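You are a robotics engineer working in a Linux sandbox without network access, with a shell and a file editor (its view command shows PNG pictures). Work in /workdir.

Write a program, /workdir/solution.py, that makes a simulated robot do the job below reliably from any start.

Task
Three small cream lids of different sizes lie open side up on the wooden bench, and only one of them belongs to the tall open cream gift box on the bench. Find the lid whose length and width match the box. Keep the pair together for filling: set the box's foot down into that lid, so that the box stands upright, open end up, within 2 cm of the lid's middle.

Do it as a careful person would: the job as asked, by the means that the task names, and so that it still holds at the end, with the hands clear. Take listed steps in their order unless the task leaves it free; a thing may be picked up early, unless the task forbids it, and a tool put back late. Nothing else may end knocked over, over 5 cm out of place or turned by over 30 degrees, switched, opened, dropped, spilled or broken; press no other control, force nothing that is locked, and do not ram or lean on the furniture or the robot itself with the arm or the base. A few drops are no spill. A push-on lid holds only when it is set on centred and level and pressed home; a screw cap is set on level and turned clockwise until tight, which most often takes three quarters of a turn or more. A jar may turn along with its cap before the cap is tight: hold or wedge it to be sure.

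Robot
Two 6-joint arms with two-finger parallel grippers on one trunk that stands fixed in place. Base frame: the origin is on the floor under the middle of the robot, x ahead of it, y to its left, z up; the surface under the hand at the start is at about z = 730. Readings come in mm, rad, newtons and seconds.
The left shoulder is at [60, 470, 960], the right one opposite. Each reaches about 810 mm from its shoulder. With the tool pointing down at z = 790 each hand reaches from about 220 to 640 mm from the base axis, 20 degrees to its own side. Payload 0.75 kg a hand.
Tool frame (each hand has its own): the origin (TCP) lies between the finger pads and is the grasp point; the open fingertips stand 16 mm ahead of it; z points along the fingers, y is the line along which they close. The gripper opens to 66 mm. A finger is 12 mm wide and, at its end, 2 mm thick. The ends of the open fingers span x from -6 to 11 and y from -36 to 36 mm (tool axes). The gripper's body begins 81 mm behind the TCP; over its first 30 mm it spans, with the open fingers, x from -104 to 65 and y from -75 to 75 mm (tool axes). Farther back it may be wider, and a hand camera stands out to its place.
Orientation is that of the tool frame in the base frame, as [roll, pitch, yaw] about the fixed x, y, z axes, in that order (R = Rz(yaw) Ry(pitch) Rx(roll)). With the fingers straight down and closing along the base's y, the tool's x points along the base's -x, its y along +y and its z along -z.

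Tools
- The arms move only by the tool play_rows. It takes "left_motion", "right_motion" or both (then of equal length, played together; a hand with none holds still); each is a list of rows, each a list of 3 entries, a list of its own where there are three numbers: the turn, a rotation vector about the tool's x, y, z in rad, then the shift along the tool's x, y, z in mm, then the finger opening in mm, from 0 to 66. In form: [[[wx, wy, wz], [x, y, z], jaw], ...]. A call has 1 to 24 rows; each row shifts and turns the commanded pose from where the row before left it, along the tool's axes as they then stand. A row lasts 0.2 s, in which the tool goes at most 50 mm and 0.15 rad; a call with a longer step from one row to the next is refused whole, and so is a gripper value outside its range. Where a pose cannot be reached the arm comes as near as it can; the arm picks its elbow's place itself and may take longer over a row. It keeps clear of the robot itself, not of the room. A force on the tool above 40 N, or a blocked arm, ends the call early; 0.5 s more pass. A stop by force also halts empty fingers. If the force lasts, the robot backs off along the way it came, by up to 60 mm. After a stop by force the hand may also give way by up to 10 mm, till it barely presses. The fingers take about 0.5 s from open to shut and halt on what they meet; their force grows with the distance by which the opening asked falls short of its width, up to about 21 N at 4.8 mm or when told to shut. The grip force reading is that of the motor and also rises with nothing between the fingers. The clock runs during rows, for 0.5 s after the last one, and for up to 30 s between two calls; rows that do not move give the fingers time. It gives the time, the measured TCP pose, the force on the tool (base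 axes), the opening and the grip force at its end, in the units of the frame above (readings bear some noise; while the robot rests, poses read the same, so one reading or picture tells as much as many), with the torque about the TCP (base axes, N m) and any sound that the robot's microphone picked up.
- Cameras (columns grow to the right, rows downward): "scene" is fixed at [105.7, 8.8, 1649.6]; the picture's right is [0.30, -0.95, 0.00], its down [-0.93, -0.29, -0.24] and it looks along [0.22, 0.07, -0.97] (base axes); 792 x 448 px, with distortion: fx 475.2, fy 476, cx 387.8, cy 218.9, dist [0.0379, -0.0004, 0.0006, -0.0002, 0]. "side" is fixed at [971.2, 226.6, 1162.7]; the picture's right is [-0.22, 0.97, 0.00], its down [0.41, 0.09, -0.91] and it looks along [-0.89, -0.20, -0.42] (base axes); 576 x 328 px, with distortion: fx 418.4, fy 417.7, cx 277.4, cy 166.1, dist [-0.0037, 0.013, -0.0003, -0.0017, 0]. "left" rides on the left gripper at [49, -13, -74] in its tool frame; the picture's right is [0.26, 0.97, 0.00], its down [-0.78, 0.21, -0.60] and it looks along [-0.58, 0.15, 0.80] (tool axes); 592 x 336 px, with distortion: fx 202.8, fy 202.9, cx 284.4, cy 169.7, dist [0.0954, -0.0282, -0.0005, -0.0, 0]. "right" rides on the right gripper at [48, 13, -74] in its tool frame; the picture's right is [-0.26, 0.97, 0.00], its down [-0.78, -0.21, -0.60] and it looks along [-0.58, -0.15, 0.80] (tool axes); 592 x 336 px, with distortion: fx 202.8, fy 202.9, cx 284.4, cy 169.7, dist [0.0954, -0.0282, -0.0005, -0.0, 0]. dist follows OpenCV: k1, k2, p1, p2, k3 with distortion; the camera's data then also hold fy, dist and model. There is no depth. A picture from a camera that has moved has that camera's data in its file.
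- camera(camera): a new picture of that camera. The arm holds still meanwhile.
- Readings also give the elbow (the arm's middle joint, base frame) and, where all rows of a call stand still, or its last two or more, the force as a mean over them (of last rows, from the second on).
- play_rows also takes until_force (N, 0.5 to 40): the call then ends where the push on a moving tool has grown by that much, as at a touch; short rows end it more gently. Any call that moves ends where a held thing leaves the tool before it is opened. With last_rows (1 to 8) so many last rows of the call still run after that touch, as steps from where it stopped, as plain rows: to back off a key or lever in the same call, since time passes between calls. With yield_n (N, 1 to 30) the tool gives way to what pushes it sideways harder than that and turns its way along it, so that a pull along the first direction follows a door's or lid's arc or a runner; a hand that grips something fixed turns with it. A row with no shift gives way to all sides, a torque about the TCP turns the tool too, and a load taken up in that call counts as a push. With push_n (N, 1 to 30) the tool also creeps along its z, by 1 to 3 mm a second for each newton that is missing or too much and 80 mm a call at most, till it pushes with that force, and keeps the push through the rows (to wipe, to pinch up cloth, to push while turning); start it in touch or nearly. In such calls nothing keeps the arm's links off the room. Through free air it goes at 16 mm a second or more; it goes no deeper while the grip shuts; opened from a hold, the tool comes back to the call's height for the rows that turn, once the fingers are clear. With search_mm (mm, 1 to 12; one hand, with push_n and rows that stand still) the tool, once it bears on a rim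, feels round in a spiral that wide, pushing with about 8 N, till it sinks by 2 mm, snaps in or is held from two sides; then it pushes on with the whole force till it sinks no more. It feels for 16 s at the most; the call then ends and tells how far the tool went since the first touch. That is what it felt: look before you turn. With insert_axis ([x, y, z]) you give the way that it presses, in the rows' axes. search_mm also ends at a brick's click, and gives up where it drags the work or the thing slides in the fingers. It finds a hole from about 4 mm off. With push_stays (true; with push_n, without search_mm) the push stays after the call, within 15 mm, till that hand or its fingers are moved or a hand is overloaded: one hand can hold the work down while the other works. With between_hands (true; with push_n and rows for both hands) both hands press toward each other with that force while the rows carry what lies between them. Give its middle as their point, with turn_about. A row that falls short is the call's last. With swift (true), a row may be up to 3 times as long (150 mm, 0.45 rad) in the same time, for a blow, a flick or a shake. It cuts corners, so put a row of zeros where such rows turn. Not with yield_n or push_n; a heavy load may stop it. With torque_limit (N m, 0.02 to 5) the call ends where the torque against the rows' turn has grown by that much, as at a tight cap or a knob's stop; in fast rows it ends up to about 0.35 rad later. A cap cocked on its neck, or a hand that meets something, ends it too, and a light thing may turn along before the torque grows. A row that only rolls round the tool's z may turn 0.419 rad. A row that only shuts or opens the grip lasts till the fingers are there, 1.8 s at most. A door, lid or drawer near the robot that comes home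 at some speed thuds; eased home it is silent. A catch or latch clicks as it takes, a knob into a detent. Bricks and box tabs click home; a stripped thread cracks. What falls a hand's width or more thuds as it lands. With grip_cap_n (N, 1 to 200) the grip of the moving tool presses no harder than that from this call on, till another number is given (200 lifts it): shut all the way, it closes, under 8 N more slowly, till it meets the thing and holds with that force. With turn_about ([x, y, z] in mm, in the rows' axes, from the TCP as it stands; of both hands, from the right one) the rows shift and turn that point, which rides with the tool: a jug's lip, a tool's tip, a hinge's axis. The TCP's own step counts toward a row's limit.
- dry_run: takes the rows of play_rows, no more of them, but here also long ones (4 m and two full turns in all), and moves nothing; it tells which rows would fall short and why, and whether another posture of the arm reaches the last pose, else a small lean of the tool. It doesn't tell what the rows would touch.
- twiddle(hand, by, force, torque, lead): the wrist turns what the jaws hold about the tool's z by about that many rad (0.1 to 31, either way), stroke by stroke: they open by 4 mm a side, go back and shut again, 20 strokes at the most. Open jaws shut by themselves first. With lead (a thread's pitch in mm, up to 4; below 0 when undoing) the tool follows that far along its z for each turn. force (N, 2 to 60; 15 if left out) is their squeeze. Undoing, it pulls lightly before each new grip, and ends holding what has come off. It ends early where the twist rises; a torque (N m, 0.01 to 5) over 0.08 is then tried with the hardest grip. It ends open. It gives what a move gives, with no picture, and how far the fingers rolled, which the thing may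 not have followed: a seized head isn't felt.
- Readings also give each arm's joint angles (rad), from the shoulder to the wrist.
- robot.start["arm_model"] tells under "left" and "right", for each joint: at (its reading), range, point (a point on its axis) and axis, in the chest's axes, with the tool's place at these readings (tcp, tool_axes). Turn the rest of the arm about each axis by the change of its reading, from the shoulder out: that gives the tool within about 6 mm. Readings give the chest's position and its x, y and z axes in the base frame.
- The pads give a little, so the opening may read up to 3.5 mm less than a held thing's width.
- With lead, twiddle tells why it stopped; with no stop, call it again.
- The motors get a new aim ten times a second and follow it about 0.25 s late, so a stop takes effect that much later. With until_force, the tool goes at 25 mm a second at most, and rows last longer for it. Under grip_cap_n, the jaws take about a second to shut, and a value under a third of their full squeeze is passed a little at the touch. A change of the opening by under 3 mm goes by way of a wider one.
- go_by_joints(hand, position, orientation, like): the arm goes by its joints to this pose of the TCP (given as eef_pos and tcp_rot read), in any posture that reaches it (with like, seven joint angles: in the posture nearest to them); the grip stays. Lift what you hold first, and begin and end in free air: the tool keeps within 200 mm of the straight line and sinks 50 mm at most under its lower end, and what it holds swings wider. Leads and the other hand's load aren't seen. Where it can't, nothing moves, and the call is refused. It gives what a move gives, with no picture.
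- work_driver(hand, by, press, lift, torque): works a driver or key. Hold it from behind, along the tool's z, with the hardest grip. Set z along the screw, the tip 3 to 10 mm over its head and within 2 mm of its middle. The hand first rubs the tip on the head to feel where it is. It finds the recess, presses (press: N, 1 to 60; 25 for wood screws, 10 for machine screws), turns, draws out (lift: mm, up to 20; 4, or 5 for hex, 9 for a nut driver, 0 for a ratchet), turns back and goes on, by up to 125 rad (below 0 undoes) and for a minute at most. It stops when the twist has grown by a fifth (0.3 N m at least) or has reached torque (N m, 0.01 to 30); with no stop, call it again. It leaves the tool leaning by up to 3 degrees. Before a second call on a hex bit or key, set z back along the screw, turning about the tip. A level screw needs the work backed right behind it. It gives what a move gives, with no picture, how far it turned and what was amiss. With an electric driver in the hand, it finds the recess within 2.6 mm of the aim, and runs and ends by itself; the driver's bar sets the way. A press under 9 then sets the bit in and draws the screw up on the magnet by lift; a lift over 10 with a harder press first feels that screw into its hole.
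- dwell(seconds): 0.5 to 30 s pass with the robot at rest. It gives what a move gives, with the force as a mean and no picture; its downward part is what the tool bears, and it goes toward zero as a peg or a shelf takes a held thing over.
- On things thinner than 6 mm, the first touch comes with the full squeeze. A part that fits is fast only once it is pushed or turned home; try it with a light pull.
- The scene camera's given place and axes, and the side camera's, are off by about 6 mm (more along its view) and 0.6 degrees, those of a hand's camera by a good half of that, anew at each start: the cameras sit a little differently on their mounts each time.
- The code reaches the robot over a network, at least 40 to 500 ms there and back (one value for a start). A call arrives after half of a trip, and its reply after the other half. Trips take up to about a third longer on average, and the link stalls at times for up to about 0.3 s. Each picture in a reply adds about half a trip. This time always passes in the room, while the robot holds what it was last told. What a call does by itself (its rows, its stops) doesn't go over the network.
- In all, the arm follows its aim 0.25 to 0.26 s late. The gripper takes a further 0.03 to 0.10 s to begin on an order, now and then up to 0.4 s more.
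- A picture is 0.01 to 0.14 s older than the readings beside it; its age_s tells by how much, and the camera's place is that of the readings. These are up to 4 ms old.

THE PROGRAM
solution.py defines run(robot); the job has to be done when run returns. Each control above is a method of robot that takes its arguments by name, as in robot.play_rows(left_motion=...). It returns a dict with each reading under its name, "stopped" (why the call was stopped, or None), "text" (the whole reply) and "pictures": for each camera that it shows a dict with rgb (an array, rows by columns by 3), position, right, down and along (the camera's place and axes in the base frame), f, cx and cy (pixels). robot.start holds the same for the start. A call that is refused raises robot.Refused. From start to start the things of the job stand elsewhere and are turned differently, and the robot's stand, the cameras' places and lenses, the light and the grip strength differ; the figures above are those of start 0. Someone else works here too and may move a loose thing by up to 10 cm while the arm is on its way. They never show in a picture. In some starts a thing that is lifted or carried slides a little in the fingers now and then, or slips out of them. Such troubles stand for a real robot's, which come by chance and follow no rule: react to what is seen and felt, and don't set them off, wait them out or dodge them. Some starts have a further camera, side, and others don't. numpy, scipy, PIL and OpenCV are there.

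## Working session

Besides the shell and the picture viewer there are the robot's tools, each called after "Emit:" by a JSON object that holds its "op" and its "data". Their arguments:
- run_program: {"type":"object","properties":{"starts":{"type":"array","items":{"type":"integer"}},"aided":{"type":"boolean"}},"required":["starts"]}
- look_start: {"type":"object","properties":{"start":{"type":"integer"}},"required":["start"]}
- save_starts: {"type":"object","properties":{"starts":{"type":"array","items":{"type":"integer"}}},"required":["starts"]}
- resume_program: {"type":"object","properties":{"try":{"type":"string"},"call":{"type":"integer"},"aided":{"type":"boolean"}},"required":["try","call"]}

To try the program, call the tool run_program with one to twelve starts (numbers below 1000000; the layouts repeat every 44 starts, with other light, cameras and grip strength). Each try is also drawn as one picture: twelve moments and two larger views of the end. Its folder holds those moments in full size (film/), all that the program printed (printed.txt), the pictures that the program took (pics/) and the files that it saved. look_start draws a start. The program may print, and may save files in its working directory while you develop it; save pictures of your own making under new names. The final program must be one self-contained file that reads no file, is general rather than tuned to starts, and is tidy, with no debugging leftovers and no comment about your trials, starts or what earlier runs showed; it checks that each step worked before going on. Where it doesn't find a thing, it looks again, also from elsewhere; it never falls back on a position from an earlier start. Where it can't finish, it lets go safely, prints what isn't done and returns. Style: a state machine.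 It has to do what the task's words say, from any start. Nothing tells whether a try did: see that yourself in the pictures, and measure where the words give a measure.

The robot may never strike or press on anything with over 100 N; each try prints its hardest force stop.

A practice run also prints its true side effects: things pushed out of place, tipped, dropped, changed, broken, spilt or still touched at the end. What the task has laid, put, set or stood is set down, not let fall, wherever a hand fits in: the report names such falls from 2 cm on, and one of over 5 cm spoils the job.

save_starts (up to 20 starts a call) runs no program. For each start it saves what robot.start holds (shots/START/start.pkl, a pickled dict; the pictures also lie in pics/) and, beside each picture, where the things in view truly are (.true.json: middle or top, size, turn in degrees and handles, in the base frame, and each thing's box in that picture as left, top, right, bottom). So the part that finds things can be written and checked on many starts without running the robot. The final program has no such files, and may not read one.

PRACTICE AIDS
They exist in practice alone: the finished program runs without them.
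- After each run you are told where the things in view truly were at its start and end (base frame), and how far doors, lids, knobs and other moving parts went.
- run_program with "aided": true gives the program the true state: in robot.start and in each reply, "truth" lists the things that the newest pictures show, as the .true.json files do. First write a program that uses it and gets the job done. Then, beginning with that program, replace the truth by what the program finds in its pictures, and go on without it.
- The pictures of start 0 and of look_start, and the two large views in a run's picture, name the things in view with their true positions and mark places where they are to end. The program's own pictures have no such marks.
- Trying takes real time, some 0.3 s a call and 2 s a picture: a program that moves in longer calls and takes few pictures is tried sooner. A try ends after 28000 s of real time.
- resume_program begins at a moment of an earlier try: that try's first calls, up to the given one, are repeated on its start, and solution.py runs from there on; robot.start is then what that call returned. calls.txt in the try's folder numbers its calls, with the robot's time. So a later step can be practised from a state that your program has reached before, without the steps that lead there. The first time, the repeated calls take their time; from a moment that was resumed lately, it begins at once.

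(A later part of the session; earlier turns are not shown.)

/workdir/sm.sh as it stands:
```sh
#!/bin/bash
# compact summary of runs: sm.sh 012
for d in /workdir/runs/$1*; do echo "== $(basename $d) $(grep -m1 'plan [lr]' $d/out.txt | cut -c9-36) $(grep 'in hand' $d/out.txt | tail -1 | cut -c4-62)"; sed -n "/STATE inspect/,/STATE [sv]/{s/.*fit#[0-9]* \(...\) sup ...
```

View /workdir/runs/043_start35/film.png

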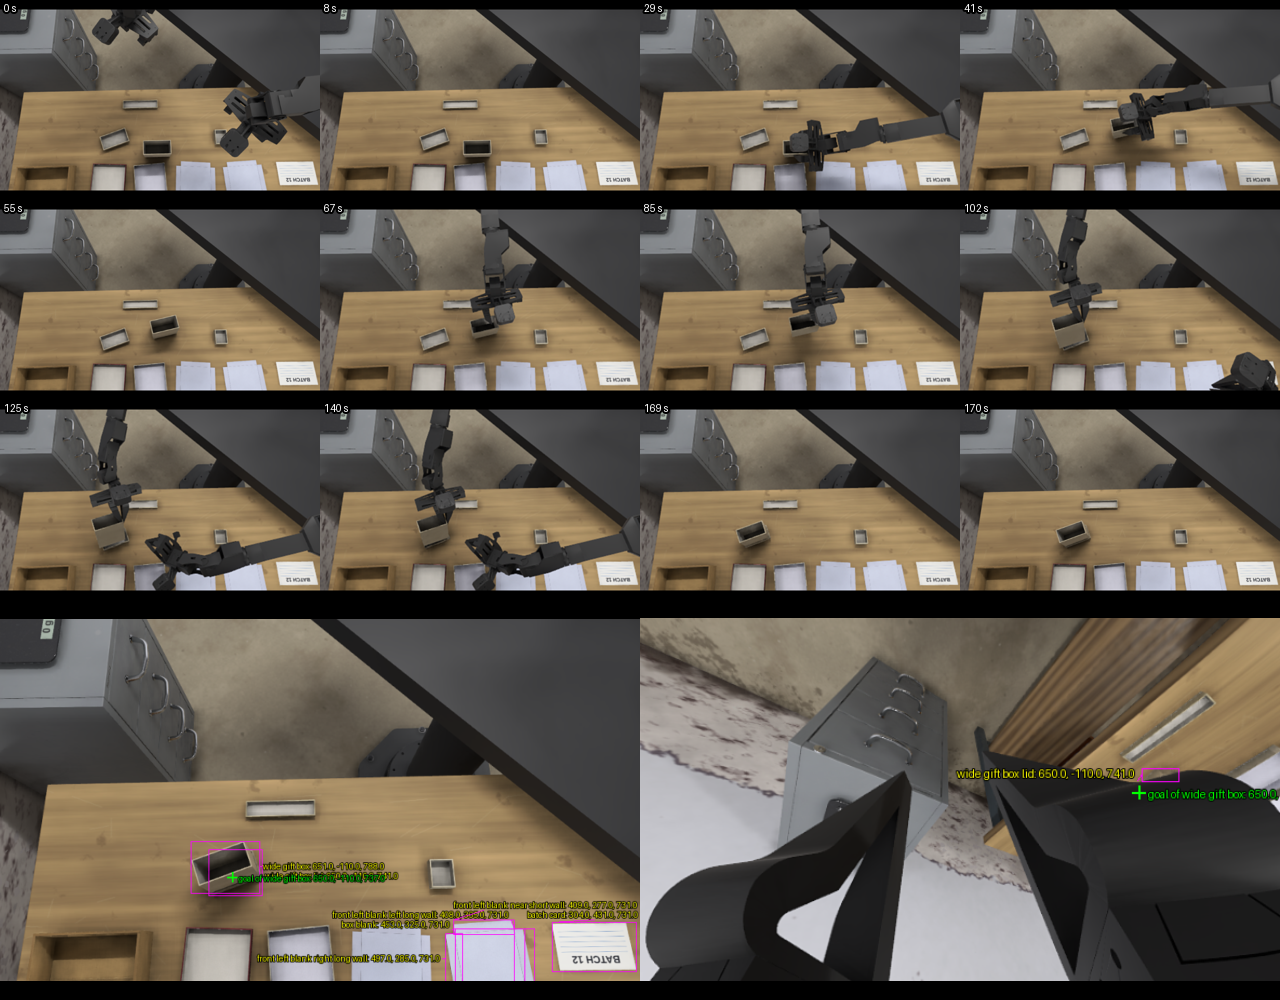

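View /workdir/runs/042_start34/film.png

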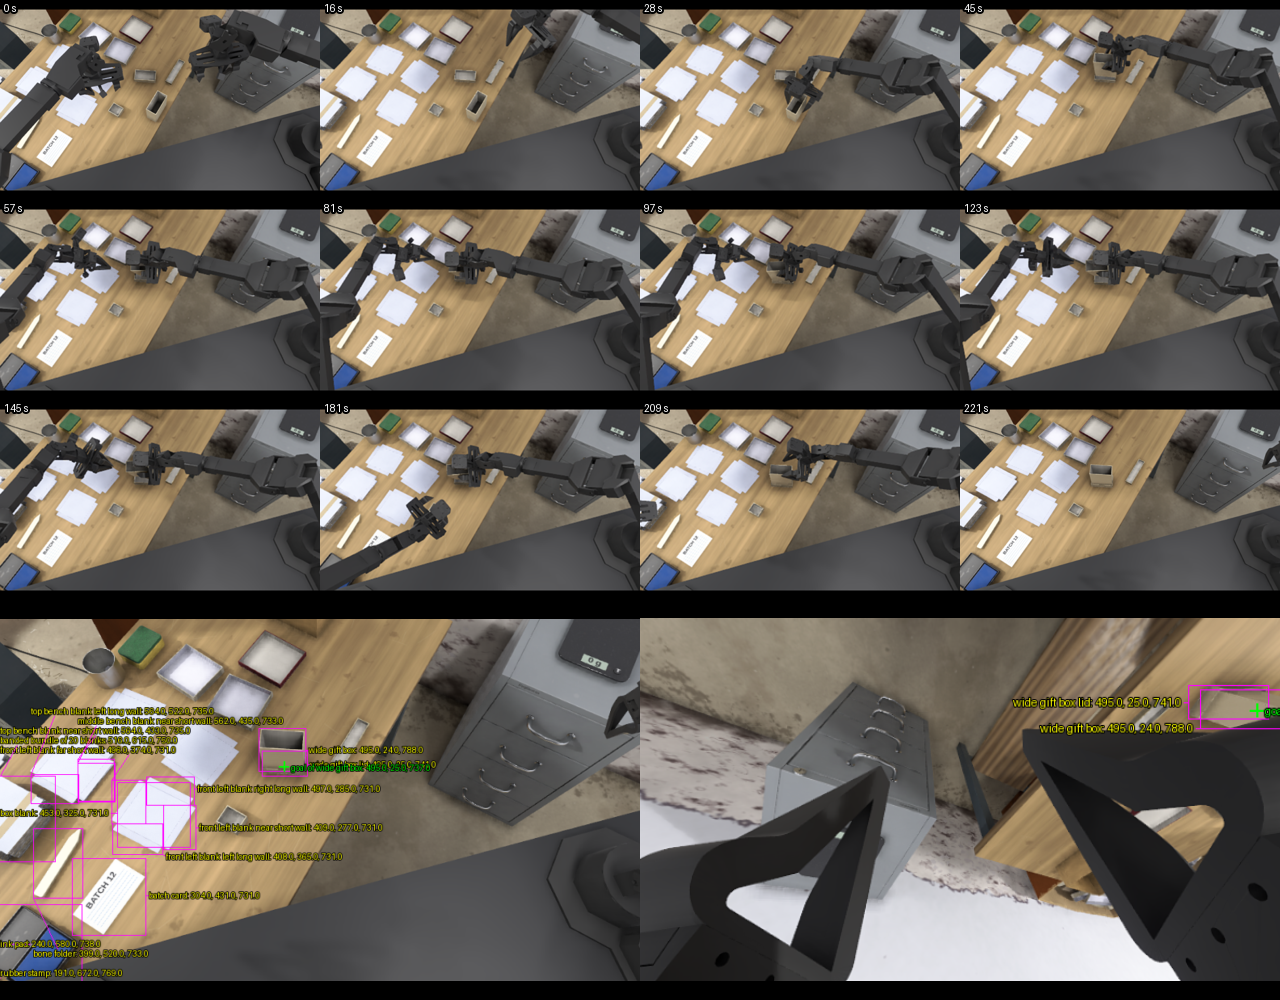

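```bash
cd /workdir && cp -r src src_043 && echo '{"grasp":[2,35]}' > inject.json
```

```text
(no output)
```

Emit:
{"op": "run_program", "data": {"starts": [23,14,21], "aided": true}}

```text
start 23: the program ran to its end; ended at 138 s after 53 calls; force stops 0; side effects: none; picture: runs/044_start23/film.png
truly, at the start (base frame, mm): wide gift box middle [419.0, 16.0, 786.0], turned -45.0 degrees; wide gift box lid middle [590.0, -33.0, 741.0], turned -36.0 degrees; slim gift box lid middle [391.0, 164.0, 741.0], turned -45.0 degrees; front left blank near short wall middle [409.0, 277.0, 731.0], turned to 0.0 degrees (shut 0.0, open 90.0); front left blank right long wall middle [497.0, 285.0, 731.0], turned to 0.0 degrees (shut 0.0, open 90.0); box blank middle [453.0, 325.0, 731.0], turned -42.0 degrees; front right blank near short wall middle [524.0, 162.0, 731.0], turned to 0.0 degrees (shut 0.0, open 90.0); front right blank left long wall middle [533.0, 250.0, 731.0], turned to 0.0 degrees (shut 0.0, open 90.0); front left blank left long wall middle [408.0, 365.0, 731.0], turned to 0.0 degrees (shut 0.0, open 90.0); box blank middle [573.0, 205.0, 731.0], turned -49.0 degrees; front left blank far short wall middle [496.0, 374.0, 731.0], turned to 0.0 degrees (shut 0.0, open 90.0); front right blank right long wall middle [612.0, 160.0, 731.0], turned to 0.0 degrees (shut 0.0, open 90.0); front right blank far short wall middle [622.0, 248.0, 731.0], turned to 0.0 degrees (shut 0.0, open 90.0); batch card middle [304.0, 431.0, 731.0], turned -45.0 degrees; maroon gift box lid middle [504.0, -133.0, 736.0], turned -45.0 degrees; rear right blank near short wall middle [659.0, 296.0, 731.0], turned to 0.0 degrees (shut 0.0, open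 90.0)
truly, at the end (base frame, mm): wide gift box middle [596.0, -49.0, 788.0], turned -37.0 degrees; wide gift box lid middle [596.0, -49.0, 741.0], turned -37.0 degrees; batch card middle [304.0, 431.0, 731.0], turned -45.0 degrees; ink pad middle [240.0, 580.0, 738.0], turned -45.0 degrees; bone folder middle [399.0, 520.0, 733.0], turned -37.0 degrees; rubber stamp middle [191.0, 672.0, 769.0], turned -45.0 degrees; front left blank left long wall middle [408.0, 365.0, 731.0], turned to 0.0 degrees (shut 0.0, open 90.0); box blank middle [453.0, 325.0, 731.0], turned -42.0 degrees; front left blank near short wall middle [409.0, 277.0, 731.0], turned to 0.0 degrees (shut 0.0, open 90.0); front left blank far short wall middle [496.0, 374.0, 731.0], turned to 0.0 degrees (shut 0.0, open 90.0); banded bundle of 20 blanks middle [516.0, 615.0, 750.0], turned -43.0 degrees; stay tape reel middle [361.0, 757.0, 739.0], turned -45.0 degrees; top bench blank near short wall middle [564.0, 433.0, 735.0], turned to -0.0 degrees (shut 0.0, open 90.0); middle bench blank near short wall middle [562.0, 435.0, 733.0], turned to 0.0 degrees (shut 0.0, open 90.0); top bench blank left long wall middle [564.0, 522.0, 735.0], turned to -0.0 degrees (shut 0.0, open 90.0); front left blank right long wall middle [497.0, 285.0, 731.0], turned to 0.0 degrees (shut 0.0, open 90.0)
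truly, parts that move: front left blank near short wall turns from 0 (shut) to 90 (open) degrees: 0 at the start, 0 to 0 on the way, 0 at the end; front left blank right long wall turns from 0 (shut) to 90 (open) degrees: 0 at the start, 0 to 0 on the way, 0 at the end; front right blank near short wall turns from 0 (shut) to 90 (open) degrees: 0 at the start, 0 to 0 on the way, 0 at the end; front right blank left long wall turns from 0 (shut) to 90 (open) degrees: 0 at the start, 0 to 0 on the way, 0 at the end; front left blank left long wall turns from 0 (shut) to 90 (open) degrees: 0 at the start, 0 to 0 on the way, 0 at the end; front left blank far short wall turns from 0 (shut) to 90 (open) degrees: 0 at the start, 0 to 0 on the way, 0 at the end; front right blank right long wall turns from 0 (shut) to 90 (open) degrees: 0 at the start, 0 to 0 on the way, 0 at the end; front right blank far short wall turns from 0 (shut) to 90 (open) degrees: 0 at the start, 0 to 0 on the way, 0 at the end
Done: the box stands in its lid.
survey plan approach pick carry tilt measure enter seat release inspect verify

start 14: the program ran to its end; ended at 129 s after 55 calls; force stops 0; side effects: none; picture: runs/044_start14/film.png
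truly, at the start (base frame, mm): wide gift box middle [353.0, -1.0, 786.0], turned -45.0 degrees; wide gift box lid middle [609.0, -210.0, 741.0], turned 145.0 degrees; slim gift box lid middle [355.0, 129.0, 741.0], turned -45.0 degrees; front right blank near short wall middle [488.0, 127.0, 731.0], turned to 0.0 degrees (shut 0.0, open 90.0); maroon gift box lid middle [468.0, -168.0, 736.0], turned -45.0 degrees; front left blank near short wall middle [374.0, 242.0, 731.0], turned to 0.0 degrees (shut 0.0, open 90.0); front right blank left long wall middle [498.0, 215.0, 731.0], turned to 0.0 degrees (shut 0.0, open 90.0); box blank middle [537.0, 170.0, 731.0], turned -49.0 degrees; front left blank right long wall middle [462.0, 250.0, 731.0], turned to 0.0 degrees (shut 0.0, open 90.0); front right blank right long wall middle [577.0, 124.0, 731.0], turned to 0.0 degrees (shut 0.0, open 90.0); box blank middle [417.0, 290.0, 731.0], turned -42.0 degrees; front left blank left long wall middle [373.0, 330.0, 731.0], turned to 0.0 degrees (shut 0.0, open 90.0); front right blank far short wall middle [587.0, 212.0, 731.0], turned to 0.0 degrees (shut 0.0, open 90.0); taped tray middle [640.0, 53.0, 739.0], turned -41.0 degrees; front left blank far short wall middle [461.0, 338.0, 731.0], turned to 0.0 degrees (shut 0.0, open 90.0); rear right blank near short wall middle [624.0, 261.0, 731.0], turned to 0.0 degrees (shut 0.0, open 90.0)
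truly, at the end (base frame, mm): wide gift box middle [610.0, -221.0, 788.0], turned -36.0 degrees; wide gift box lid middle [611.0, -221.0, 741.0], turned 144.0 degrees; batch card middle [269.0, 396.0, 731.0], turned -45.0 degrees; ink pad middle [205.0, 544.0, 738.0], turned -45.0 degrees; bone folder middle [364.0, 485.0, 733.0], turned -37.0 degrees; rubber stamp middle [156.0, 636.0, 769.0], turned -45.0 degrees; front left blank left long wall middle [373.0, 330.0, 731.0], turned to 0.0 degrees (shut 0.0, open 90.0); banded bundle of 20 blanks middle [481.0, 580.0, 750.0], turned -43.0 degrees; front left blank far short wall middle [461.0, 338.0, 731.0], turned to 0.0 degrees (shut 0.0, open 90.0); box blank middle [417.0, 290.0, 731.0], turned -42.0 degrees; stay tape reel middle [325.0, 721.0, 739.0], turned -45.0 degrees; top bench blank left long wall middle [529.0, 486.0, 735.0], turned to -0.0 degrees (shut 0.0, open 90.0); front left blank near short wall middle [374.0, 242.0, 731.0], turned to 0.0 degrees (shut 0.0, open 90.0); top bench blank near short wall middle [528.0, 398.0, 735.0], turned to -0.0 degrees (shut 0.0, open 90.0); middle bench blank near short wall middle [527.0, 399.0, 733.0], turned to 0.0 degrees (shut 0.0, open 90.0); bottom bench blank near short wall middle [528.0, 399.0, 731.0], turned to 0.0 degrees (shut 0.0, open 90.0)
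truly, parts that move: front right blank near short wall turns from 0 (shut) to 90 (open) degrees: 0 at the start, 0 to 0 on the way, 0 at the end; front left blank near short wall turns from 0 (shut) to 90 (open) degrees: 0 at the start, 0 to 0 on the way, 0 at the end; front right blank left long wall turns from 0 (shut) to 90 (open) degrees: 0 at the start, 0 to 0 on the way, 0 at the end; front left blank right long wall turns from 0 (shut) to 90 (open) degrees: 0 at the start, 0 to 0 on the way, 0 at the end; front right blank right long wall turns from 0 (shut) to 90 (open) degrees: 0 at the start, 0 to 0 on the way, 0 at the end; front left blank left long wall turns from 0 (shut) to 90 (open) degrees: 0 at the start, 0 to 0 on the way, 0 at the end; front right blank far short wall turns from 0 (shut) to 90 (open) degrees: 0 at the start, 0 to 0 on the way, 0 at the end; front left blank far short wall turns from 0 (shut) to 90 (open) degrees: 0 at the start, 0 to 0 on the way, 0 at the end
Done: the box stands in its lid.
survey plan approach pick carry tilt measure enter seat release inspect verify

start 21: the program ran to its end; ended at 129 s after 58 calls; force stops 0; side effects: none; picture: runs/044_start21/film.png
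truly, at the start (base frame, mm): wide gift box middle [342.0, 40.0, 786.0], turned -45.0 degrees; wide gift box lid middle [579.0, -189.0, 741.0], turned 83.0 degrees; slim gift box lid middle [285.0, 129.0, 741.0], turned -45.0 degrees; front right blank near short wall middle [418.0, 127.0, 731.0], turned to 0.0 degrees (shut 0.0, open 90.0); box blank middle [467.0, 170.0, 731.0], turned -49.0 degrees; front right blank right long wall middle [506.0, 124.0, 731.0], turned to 0.0 degrees (shut 0.0, open 90.0); front right blank left long wall middle [427.0, 215.0, 731.0], turned to 0.0 degrees (shut 0.0, open 90.0); front left blank near short wall middle [303.0, 242.0, 731.0], turned to 0.0 degrees (shut 0.0, open 90.0); front left blank right long wall middle [391.0, 250.0, 731.0], turned to 0.0 degrees (shut 0.0, open 90.0); taped tray middle [569.0, 53.0, 739.0], turned -41.0 degrees; maroon gift box lid middle [398.0, -168.0, 736.0], turned -45.0 degrees; front right blank far short wall middle [516.0, 212.0, 731.0], turned to 0.0 degrees (shut 0.0, open 90.0); box blank middle [346.0, 290.0, 731.0], turned -42.0 degrees; front left blank left long wall middle [302.0, 330.0, 731.0], turned to 0.0 degrees (shut 0.0, open 90.0); front left blank far short wall middle [390.0, 338.0, 731.0], turned to 0.0 degrees (shut 0.0, open 90.0); rear right blank near short wall middle [553.0, 261.0, 731.0], turned to 0.0 degrees (shut 0.0, open 90.0)
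truly, at the end (base frame, mm): wide gift box middle [571.0, -197.0, 788.0], turned -98.0 degrees; wide gift box lid middle [571.0, -197.0, 741.0], turned 82.0 degrees; bone folder middle [293.0, 485.0, 733.0], turned -37.0 degrees; batch card middle [198.0, 396.0, 731.0], turned -45.0 degrees; banded bundle of 20 blanks middle [410.0, 580.0, 750.0], turned -43.0 degrees; front left blank left long wall middle [302.0, 330.0, 731.0], turned to 0.0 degrees (shut 0.0, open 90.0); ink pad middle [134.0, 544.0, 738.0], turned -45.0 degrees; front left blank far short wall middle [390.0, 338.0, 731.0], turned to 0.0 degrees (shut 0.0, open 90.0); top bench blank left long wall middle [458.0, 486.0, 735.0], turned to -0.0 degrees (shut 0.0, open 90.0); top bench blank near short wall middle [458.0, 398.0, 735.0], turned to -0.0 degrees (shut 0.0, open 90.0); box blank middle [346.0, 290.0, 731.0], turned -42.0 degrees; rubber stamp middle [85.0, 636.0, 769.0], turned -45.0 degrees; box blank middle [502.0, 445.0, 735.0], turned -43.0 degrees; front left blank near short wall middle [303.0, 242.0, 731.0], turned to 0.0 degrees (shut 0.0, open 90.0); stay tape reel middle [255.0, 721.0, 739.0], turned -45.0 degrees; front left blank right long wall middle [391.0, 250.0, 731.0], turned to 0.0 degrees (shut 0.0, open 90.0)
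truly, parts that move: front right blank near short wall turns from 0 (shut) to 90 (open) degrees: 0 at the start, 0 to 0 on the way, 0 at the end; front right blank right long wall turns from 0 (shut) to 90 (open) degrees: 0 at the start, 0 to 0 on the way, 0 at the end; front right blank left long wall turns from 0 (shut) to 90 (open) degrees: 0 at the start, 0 to 0 on the way, 0 at the end; front left blank near short wall turns from 0 (shut) to 90 (open) degrees: 0 at the start, 0 to 0 on the way, 0 at the end; front left blank right long wall turns from 0 (shut) to 90 (open) degrees: 0 at the start, 0 to 0 on the way, 0 at the end; front right blank far short wall turns from 0 (shut) to 90 (open) degrees: 0 at the start, 0 to 0 on the way, 0 at the end; front left blank left long wall turns from 0 (shut) to 90 (open) degrees: 0 at the start, 0 to 0 on the way, 0 at the end; front left blank far short wall turns from 0 (shut) to 90 (open) degrees: 0 at the start, 0 to 0 on the way, 0 at the end
Done: the box stands in its lid.
survey plan approach pick carry tilt measure enter seat release inspect verify
```

```bash
cd /workdir && ./sm.sh 044; grep -h "in hand" runs/044*/out.txt | uniq
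```

```text
== 044_start14 right width 2.0 lean 35 [-43 in hand True [-0.2  0.5  0.1] [-1.2 -0.7 -0.2] width 1.4
measure enter inset [1.8 7.2] depth -32.6 rpy [19.3 11.2 -1.1] ERR [ 1.2 0.4 -0.3] m1.3/62
seat release inset [-0.1 0.1] depth 18.4 rpy [-0.8 0.1 -0.1] 
INSPECT box 0.71 39
COLLAR 0.77
== 044_start21 right width 2.0 lean 35 [-43 in hand True [0.1 2.8 3.5] [-1.6 -0.3 -0.2] width 0.8
measure enter inset [ 7.9 11.2] depth -22.8 rpy [16.8 10.9 -0.3] ERR [ 0.5 -1.5 -0.4] m4.8/47
seat release inset [2.5 2.8] depth 20.3 rpy [0.3 0.1 0.2] 
INSPECT box 0.71 18
COLLAR 0.03
INSPECT box 0.70 57
COLLAR 0.90
== 044_start23 right width 2.0 lean 35 [-43 in hand True [-0.2  0.4 -0.1] [ 0.1 -0.3 -0.2] width 1.4
measure enter inset [10.7 7.8] depth -19.5 rpy [18.8 12.7 -0.8] ERR [-0.6 0.4 0.3] m0.8/34
seat release inset [-2.7 4.2] depth 17.6 rpy [ 0.3 -0.5 0. ] 
INSPECT box 0.68 47
COLLAR 1.00
   in hand True [-0.1  0.2 -1. ] [-0.1 -0.1 -0. ] width 0.9
   in hand True [-0.1  0.8  0.2] [-2.9 -0.5 -0.2] width 1.4
   in hand True [-0.2  0.5  0.1] [-1.2 -0.7 -0.2] width 1.4
   in hand True [ 0.1  2.  -0.3] [0.5 0.  0.2] width 0.8
   in hand True [0.1 2.8 3.5] [-1.6 -0.3 -0.2] width 0.8
   in hand True [-0.2  0.4 -0.1] [ 0.1 -0.3 -0.2] width 1.1
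   in hand True [-0.2  0.4 -0.1] [ 0.1 -0.3 -0.2] width 1.4
```

```bash
cd /workdir && echo '{"grasp":[2,40]}' > inject.json
```

```text
(no output)
```

Emit:
{"op": "run_program", "data": {"starts": [15,75,79], "aided": true}}

```text
start 15: the program ran to its end; ended at 162 s after 78 calls; force stops 0; side effects: none; picture: runs/045_start15/film.png
truly, at the start (base frame, mm): wide gift box middle [373.0, 66.0, 786.0], turned -45.0 degrees; wide gift box lid middle [519.0, -71.0, 741.0], turned 57.0 degrees; slim gift box lid middle [285.0, 200.0, 741.0], turned -45.0 degrees; front right blank near short wall middle [418.0, 198.0, 731.0], turned to 0.0 degrees (shut 0.0, open 90.0); maroon gift box lid middle [398.0, -97.0, 736.0], turned -45.0 degrees; box blank middle [467.0, 240.0, 731.0], turned -49.0 degrees; front left blank near short wall middle [303.0, 312.0, 731.0], turned to 0.0 degrees (shut 0.0, open 90.0); front right blank left long wall middle [427.0, 286.0, 731.0], turned to 0.0 degrees (shut 0.0, open 90.0); front right blank right long wall middle [506.0, 195.0, 731.0], turned to 0.0 degrees (shut 0.0, open 90.0); front left blank right long wall middle [391.0, 320.0, 731.0], turned to 0.0 degrees (shut 0.0, open 90.0); box blank middle [346.0, 361.0, 731.0], turned -42.0 degrees; front right blank far short wall middle [516.0, 283.0, 731.0], turned to 0.0 degrees (shut 0.0, open 90.0); taped tray middle [569.0, 124.0, 739.0], turned -41.0 degrees; front left blank left long wall middle [302.0, 401.0, 731.0], turned to 0.0 degrees (shut 0.0, open 90.0); front left blank far short wall middle [390.0, 409.0, 731.0], turned to 0.0 degrees (shut 0.0, open 90.0); rear right blank near short wall middle [553.0, 331.0, 731.0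], turned to 0.0 degrees (shut 0.0, open 90.0)
truly, at the end (base frame, mm): wide gift box middle [524.0, -83.0, 788.0], turned -122.0 degrees; wide gift box lid middle [524.0, -84.0, 741.0], turned 58.0 degrees; batch card middle [198.0, 467.0, 731.0], turned -45.0 degrees; front left blank left long wall middle [302.0, 401.0, 731.0], turned to 0.0 degrees (shut 0.0, open 90.0); bone folder middle [293.0, 555.0, 733.0], turned -37.0 degrees; box blank middle [346.0, 361.0, 731.0], turned -42.0 degrees; front left blank far short wall middle [390.0, 409.0, 731.0], turned to 0.0 degrees (shut 0.0, open 90.0); front left blank near short wall middle [303.0, 312.0, 731.0], turned to 0.0 degrees (shut 0.0, open 90.0); top bench blank near short wall middle [458.0, 469.0, 735.0], turned to -0.0 degrees (shut 0.0, open 90.0); middle bench blank near short wall middle [456.0, 470.0, 733.0], turned to 0.0 degrees (shut 0.0, open 90.0); bottom bench blank near short wall middle [457.0, 469.0, 731.0], turned to 0.0 degrees (shut 0.0, open 90.0); ink pad middle [134.0, 615.0, 738.0], turned -45.0 degrees; front left blank right long wall middle [391.0, 320.0, 731.0], turned to 0.0 degrees (shut 0.0, open 90.0); banded bundle of 20 blanks middle [410.0, 651.0, 750.0], turned -43.0 degrees; top bench blank left long wall middle [458.0, 557.0, 735.0], turned to -0.0 degrees (shut 0.0, open 90.0); box blank middle [502.0, 516.0, 735.0], turned -43.0 degrees
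truly, parts that move: front right blank near short wall turns from 0 (shut) to 90 (open) degrees: 0 at the start, 0 to 0 on the way, 0 at the end; front left blank near short wall turns from 0 (shut) to 90 (open) degrees: 0 at the start, 0 to 0 on the way, 0 at the end; front right blank left long wall turns from 0 (shut) to 90 (open) degrees: 0 at the start, 0 to 0 on the way, 0 at the end; front right blank right long wall turns from 0 (shut) to 90 (open) degrees: 0 at the start, 0 to 0 on the way, 0 at the end; front left blank right long wall turns from 0 (shut) to 90 (open) degrees: 0 at the start, 0 to 0 on the way, 0 at the end; front right blank far short wall turns from 0 (shut) to 90 (open) degrees: 0 at the start, 0 to 0 on the way, 0 at the end; front left blank left long wall turns from 0 (shut) to 90 (open) degrees: 0 at the start, 0 to 0 on the way, 0 at the end; front left blank far short wall turns from 0 (shut) to 90 (open) degrees: 0 at the start, 0 to 0 on the way, 0 at the end
Done: the box stands in its lid.
survey plan approach pick put_back survey plan approach pick carry tilt measure enter seat release inspect verify

start 75: the program ran to its end; ended at 251 s after 142 calls; force stops 0; side effects: none; picture: runs/045_start75/film.png
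truly, at the start (base frame, mm): wide gift box middle [334.0, -17.0, 786.0], turned -45.0 degrees; wide gift box lid middle [576.0, -61.0, 741.0], turned 154.0 degrees; slim gift box lid middle [355.0, 129.0, 741.0], turned -45.0 degrees; front left blank near short wall middle [374.0, 242.0, 731.0], turned to 0.0 degrees (shut 0.0, open 90.0); maroon gift box lid middle [469.0, -168.0, 736.0], turned -45.0 degrees; front right blank near short wall middle [488.0, 127.0, 731.0], turned to 0.0 degrees (shut 0.0, open 90.0); front left blank right long wall middle [462.0, 250.0, 731.0], turned to 0.0 degrees (shut 0.0, open 90.0); box blank middle [417.0, 290.0, 731.0], turned -42.0 degrees; front right blank left long wall middle [498.0, 215.0, 731.0], turned to 0.0 degrees (shut 0.0, open 90.0); front left blank left long wall middle [372.0, 330.0, 731.0], turned to 0.0 degrees (shut 0.0, open 90.0); box blank middle [537.0, 170.0, 731.0], turned -49.0 degrees; front left blank far short wall middle [461.0, 338.0, 731.0], turned to 0.0 degrees (shut 0.0, open 90.0); front right blank right long wall middle [577.0, 125.0, 731.0], turned to 0.0 degrees (shut 0.0, open 90.0); front right blank far short wall middle [586.0, 213.0, 731.0], turned to 0.0 degrees (shut 0.0, open 90.0); batch card middle [269.0, 396.0, 731.0], turned -45.0 degrees; taped tray middle [640.0, 53.0, 739.0], turned -41.0 degrees
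truly, at the end (base frame, mm): wide gift box middle [588.0, -78.0, 788.0], turned -30.0 degrees; wide gift box lid middle [587.0, -77.0, 741.0], turned 151.0 degrees; batch card middle [269.0, 396.0, 731.0], turned -45.0 degrees; ink pad middle [205.0, 544.0, 738.0], turned -45.0 degrees; bone folder middle [364.0, 485.0, 733.0], turned -37.0 degrees; rubber stamp middle [155.0, 636.0, 769.0], turned -45.0 degrees; front left blank left long wall middle [372.0, 330.0, 731.0], turned to 0.0 degrees (shut 0.0, open 90.0); banded bundle of 20 blanks middle [481.0, 580.0, 750.0], turned -43.0 degrees; front left blank far short wall middle [461.0, 338.0, 731.0], turned to 0.0 degrees (shut 0.0, open 90.0); box blank middle [417.0, 290.0, 731.0], turned -42.0 degrees; stay tape reel middle [325.0, 721.0, 739.0], turned -45.0 degrees; top bench blank left long wall middle [529.0, 487.0, 735.0], turned to -0.0 degrees (shut 0.0, open 90.0); front left blank near short wall middle [374.0, 242.0, 731.0], turned to 0.0 degrees (shut 0.0, open 90.0); top bench blank near short wall middle [528.0, 398.0, 735.0], turned to -0.0 degrees (shut 0.0, open 90.0); middle bench blank near short wall middle [527.0, 400.0, 733.0], turned to 0.0 degrees (shut 0.0, open 90.0); front left blank right long wall middle [462.0, 250.0, 731.0], turned to 0.0 degrees (shut 0.0, open 90.0)
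truly, parts that move: front left blank near short wall turns from 0 (shut) to 90 (open) degrees: 0 at the start, 0 to 0 on the way, 0 at the end; front right blank near short wall turns from 0 (shut) to 90 (open) degrees: 0 at the start, 0 to 0 on the way, 0 at the end; front left blank right long wall turns from 0 (shut) to 90 (open) degrees: 0 at the start, 0 to 0 on the way, 0 at the end; front right blank left long wall turns from 0 (shut) to 90 (open) degrees: 0 at the start, 0 to 0 on the way, 0 at the end; front left blank left long wall turns from 0 (shut) to 90 (open) degrees: 0 at the start, 0 to 0 on the way, 0 at the end; front left blank far short wall turns from 0 (shut) to 90 (open) degrees: 0 at the start, 0 to 0 on the way, 0 at the end; front right blank right long wall turns from 0 (shut) to 90 (open) degrees: 0 at the start, 0 to 0 on the way, 0 at the end; front right blank far short wall turns from 0 (shut) to 90 (open) degrees: 0 at the start, 0 to 0 on the way, 0 at the end
Done: the box stands in its lid.
survey plan approach pick put_back survey plan approach pick put_back survey plan approach pick put_back survey plan approach pick carry tilt measure enter seat release inspect verify

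start 79: the program ran to its end; ended at 505 s after 232 calls; force stops 1, the hardest at 40 N; side effects: gift box lid was pushed out of place; gift box is still touched; picture: runs/045_start79/film.png
truly, at the start (base frame, mm): wide gift box middle [583.0, 32.0, 786.0], turned -45.0 degrees; wide gift box lid middle [660.0, -106.0, 741.0], turned -26.0 degrees; maroon gift box lid middle [504.0, -133.0, 736.0], turned -45.0 degrees; slim gift box lid middle [391.0, 164.0, 741.0], turned -45.0 degrees; front left blank near short wall middle [409.0, 277.0, 731.0], turned to 0.0 degrees (shut 0.0, open 90.0); front right blank near short wall middle [524.0, 162.0, 731.0], turned to 0.0 degrees (shut 0.0, open 90.0); front left blank right long wall middle [497.0, 285.0, 731.0], turned to 0.0 degrees (shut 0.0, open 90.0); box blank middle [453.0, 325.0, 731.0], turned -42.0 degrees; front right blank left long wall middle [533.0, 250.0, 731.0], turned to 0.0 degrees (shut 0.0, open 90.0); front left blank left long wall middle [408.0, 365.0, 731.0], turned to 0.0 degrees (shut 0.0, open 90.0); box blank middle [573.0, 205.0, 731.0], turned -49.0 degrees; front right blank right long wall middle [612.0, 160.0, 731.0], turned to 0.0 degrees (shut 0.0, open 90.0); front left blank far short wall middle [496.0, 374.0, 731.0], turned to 0.0 degrees (shut 0.0, open 90.0); batch card middle [304.0, 431.0, 731.0], turned -45.0 degrees
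truly, at the end (base frame, mm): wide gift box middle [278.0, -511.0, 1033.0], turned -89.0 degrees; wide gift box lid middle [644.0, -87.0, 741.0], turned -29.0 degrees; batch card middle [304.0, 431.0, 731.0], turned -45.0 degrees; ink pad middle [240.0, 580.0, 738.0], turned -45.0 degrees; bone folder middle [399.0, 520.0, 733.0], turned -37.0 degrees; front left blank left long wall middle [408.0, 365.0, 731.0], turned to 0.0 degrees (shut 0.0, open 90.0); rubber stamp middle [191.0, 672.0, 769.0], turned -45.0 degrees; box blank middle [453.0, 325.0, 731.0], turned -42.0 degrees; front left blank near short wall middle [409.0, 277.0, 731.0], turned to 0.0 degrees (shut 0.0, open 90.0); front left blank far short wall middle [496.0, 374.0, 731.0], turned to 0.0 degrees (shut 0.0, open 90.0); banded bundle of 20 blanks middle [516.0, 615.0, 750.0], turned -43.0 degrees; top bench blank near short wall middle [564.0, 433.0, 735.0], turned to -0.0 degrees (shut 0.0, open 90.0); front left blank right long wall middle [497.0, 285.0, 731.0], turned to 0.0 degrees (shut 0.0, open 90.0); middle bench blank near short wall middle [562.0, 435.0, 733.0], turned to 0.0 degrees (shut 0.0, open 90.0); bottom bench blank near short wall middle [563.0, 434.0, 731.0], turned to 0.0 degrees (shut 0.0, open 90.0); top bench blank left long wall middle [564.0, 522.0, 735.0], turned to -0.0 degrees (shut 0.0, open 90.0)
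truly, parts that move: front left blank near short wall turns from 0 (shut) to 90 (open) degrees: 0 at the start, 0 to 0 on the way, 0 at the end; front right blank near short wall turns from 0 (shut) to 90 (open) degrees: 0 at the start, 0 to 0 on the way, 0 at the end; front left blank right long wall turns from 0 (shut) to 90 (open) degrees: 0 at the start, 0 to 0 on the way, 0 at the end; front right blank left long wall turns from 0 (shut) to 90 (open) degrees: 0 at the start, 0 to 0 on the way, 0 at the end; front left blank left long wall turns from 0 (shut) to 90 (open) degrees: 0 at the start, 0 to 0 on the way, 0 at the end; front right blank right long wall turns from 0 (shut) to 90 (open) degrees: 0 at the start, 0 to 0 on the way, 0 at the end; front left blank far short wall turns from 0 (shut) to 90 (open) degrees: 0 at the start, 0 to 0 on the way, 0 at the end; top bench blank near short wall turns from 0 (shut) to 90 (open) degrees: -0 at the start, -0 to -0 on the way, -0 at the end
Not done: the box was not found.
survey plan approach pick stop_over put_back survey plan approach pick put_back survey plan approach pick put_back survey plan approach pick carry tilt measure enter seat lift_out tilt measure enter seat lift_out tilt measure enter seat lift_out tilt put_back survey recover survey give_up put_back
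```

```bash
cd /workdir && ./sm.sh 045; for d in runs/045*; do echo $d; grep -h "in hand" $d/out.txt | uniq; done
```

```text
== 045_start15 right width 2.0 lean 40 [-43 in hand True [ 0.1 -0.8  1. ] [ 1.8 -0.3  0.9] width 0.7
TE put_back the box was not gripped firmly
measure enter inset [6.7 2.3] depth -24.0 rpy [ 18.8 -10.3 0.8] ERR [-0.3 0.6 0.5] m0.4/37
seat release inset [ 2. -2.2] depth 21.2 rpy [-0.1 0.1 0.2] 
INSPECT box 0.75 63
COLLAR 0.99
== 045_start75 right width 2.0 lean 40 [-43 in hand True [-0.3  1.6  2.7] [-1.4  0.2 -0.2] width 1.0
TE put_back the box was not gripped firmly
measure enter inset [22. 7.3] depth -20.0 rpy [18.8 13.6 -1.5] ERR [ 0.5 -1.5 0.3] m0.5/37
seat release inset [-4.1 1.6] depth 18.4 rpy [ 0.3 -0.1 -0.6] 
INSPECT box 0.73 48
COLLAR 0.94
== 045_start79 left width 44.0 lean 40 [ 0. in hand True [5.2 8.2 6.3] [-28.9   0.2  -0. ] width 1.5
TE put_back the box was not gripped firmly
measure enter inset [11.1 3.5] depth -18.3 rpy [16.9 -9.2 0. ] ERR [-0.4 -0.4 0.1] m1.7/33
seat lift_out inset [-1. -9.1] depth 1.4 rpy [-7.1 -0.3 1.5] 
TE lift_out the box did not go down into the lid
measure enter inset [ 9.5 -0.7] depth -20.7 rpy [ 18. -10.2 -0.5] ERR [-0.3 -0.4 0.2] m2.1/33
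seat lift_out inset [6.5 8.2] depth 4.9 rpy [ 1.3 -2. 1.3] 
measure enter inset [-5.7 -4.1] depth -32.1 rpy [ 31.6 -10. 0.2] ERR [-13. -6.8 8.6] m33.4/38 m64.1/57 m9.7/61
in hand False [5.4 5.2 7. ] [-6.6 -0.3 -0.1] width 4.0
seat lift_out inset [-9.9 -8.2] depth 8.0 rpy [ 2.4 -1. 0.6] 
TE put_back the lid is out of reach with this grip
STOPPED play_rows stopped in row 9 (right hand): the force on the tool passed its limit at 40 N (the reading
TE recover the right arm stopped: stopped in row 9 (right hand): the force on the tool passed its limit at 4
TE give_up the box was not found
runs/045_start15
   in hand True [-0.1 -0.1  0.7] [-0.1  0.1  0.2] width 0.7
   in hand True [-0.2 -0.4  4.6] [ 1.4 -0.   0.1] width 0.7
   in hand True [ 0.1 -0.4 -2.2] [0.2 0.5 0.7] width 0.7
   in hand True [ 0.1 -1.9  0.3] [2.1 0.3 0.9] width 0.7
   in hand True [ 0.1 -0.8  1. ] [ 1.8 -0.3  0.9] width 0.7
runs/045_start75
   in hand True [-0.4  0.7 -0.4] [-0.  -0.4 -0.3] width 0.7
   in hand True [-0.3  0.4 -0.2] [-0.2 -0.3 -0.3] width 0.7
   in hand True [-0.4  0.4 -0.6] [ 0.2 -0.3 -0.3] width 0.7
   in hand True [-0.4  1.1  1.8] [-1.2 -0.3 -0.3] width 0.7
   in hand True [-0.4  1.3  3.2] [-1.8 -0.4 -0.3] width 0.7
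   in hand True [-0.3  1.1 -0. ] [ 0.1 -0.3 -0.3] width 1.0
   in hand True [-0.3  1.6  2.7] [-1.4  0.2 -0.2] width 1.0
runs/045_start79
   in hand True [ 0.4 -2.5  0.1] [ 0.8 -1.3 -2.9] width 42.8
   in hand True [ 1.5 -2.6  6.6] [ 0.4  1.6 -3.4] width 42.8
   in hand True [0.3 1.6 0.5] [ 0.1 -0.  -1.1] width 0.8
   in hand True [ 5.3 -0.  -0.6] [-0.1  0.  -0.8] width 0.8
   in hand True [ 5.4  4.7 -0.4] [ 0.4  0.1 -0.5] width 0.8
   in hand True [5.4 5.  0.6] [-3.4  0.2 -0.4] width 1.5
   in hand True [ 5.4  8.4 -9. ] [ 5.1  0.1 -0.5] width 3.5
   in hand True [5.3 4.3 5.2] [-1.  -0.6 -0.2] width 1.5
   in hand True [5.3 5.9 7.4] [-0.   0.5 -1. ] width 1.5
   in hand True [5.4 5.2 7. ] [-6.6 -0.3 -0.1] width 1.5
   in hand False [5.4 5.2 7. ] [-6.6 -0.3 -0.1] width 4.0
   in hand True [5.3 7.9 3.4] [-28.5   0.6   0.7] width 1.5
   in hand True [5.2 8.2 6.3] [-28.9   0.2  -0. ] width 1.5
```

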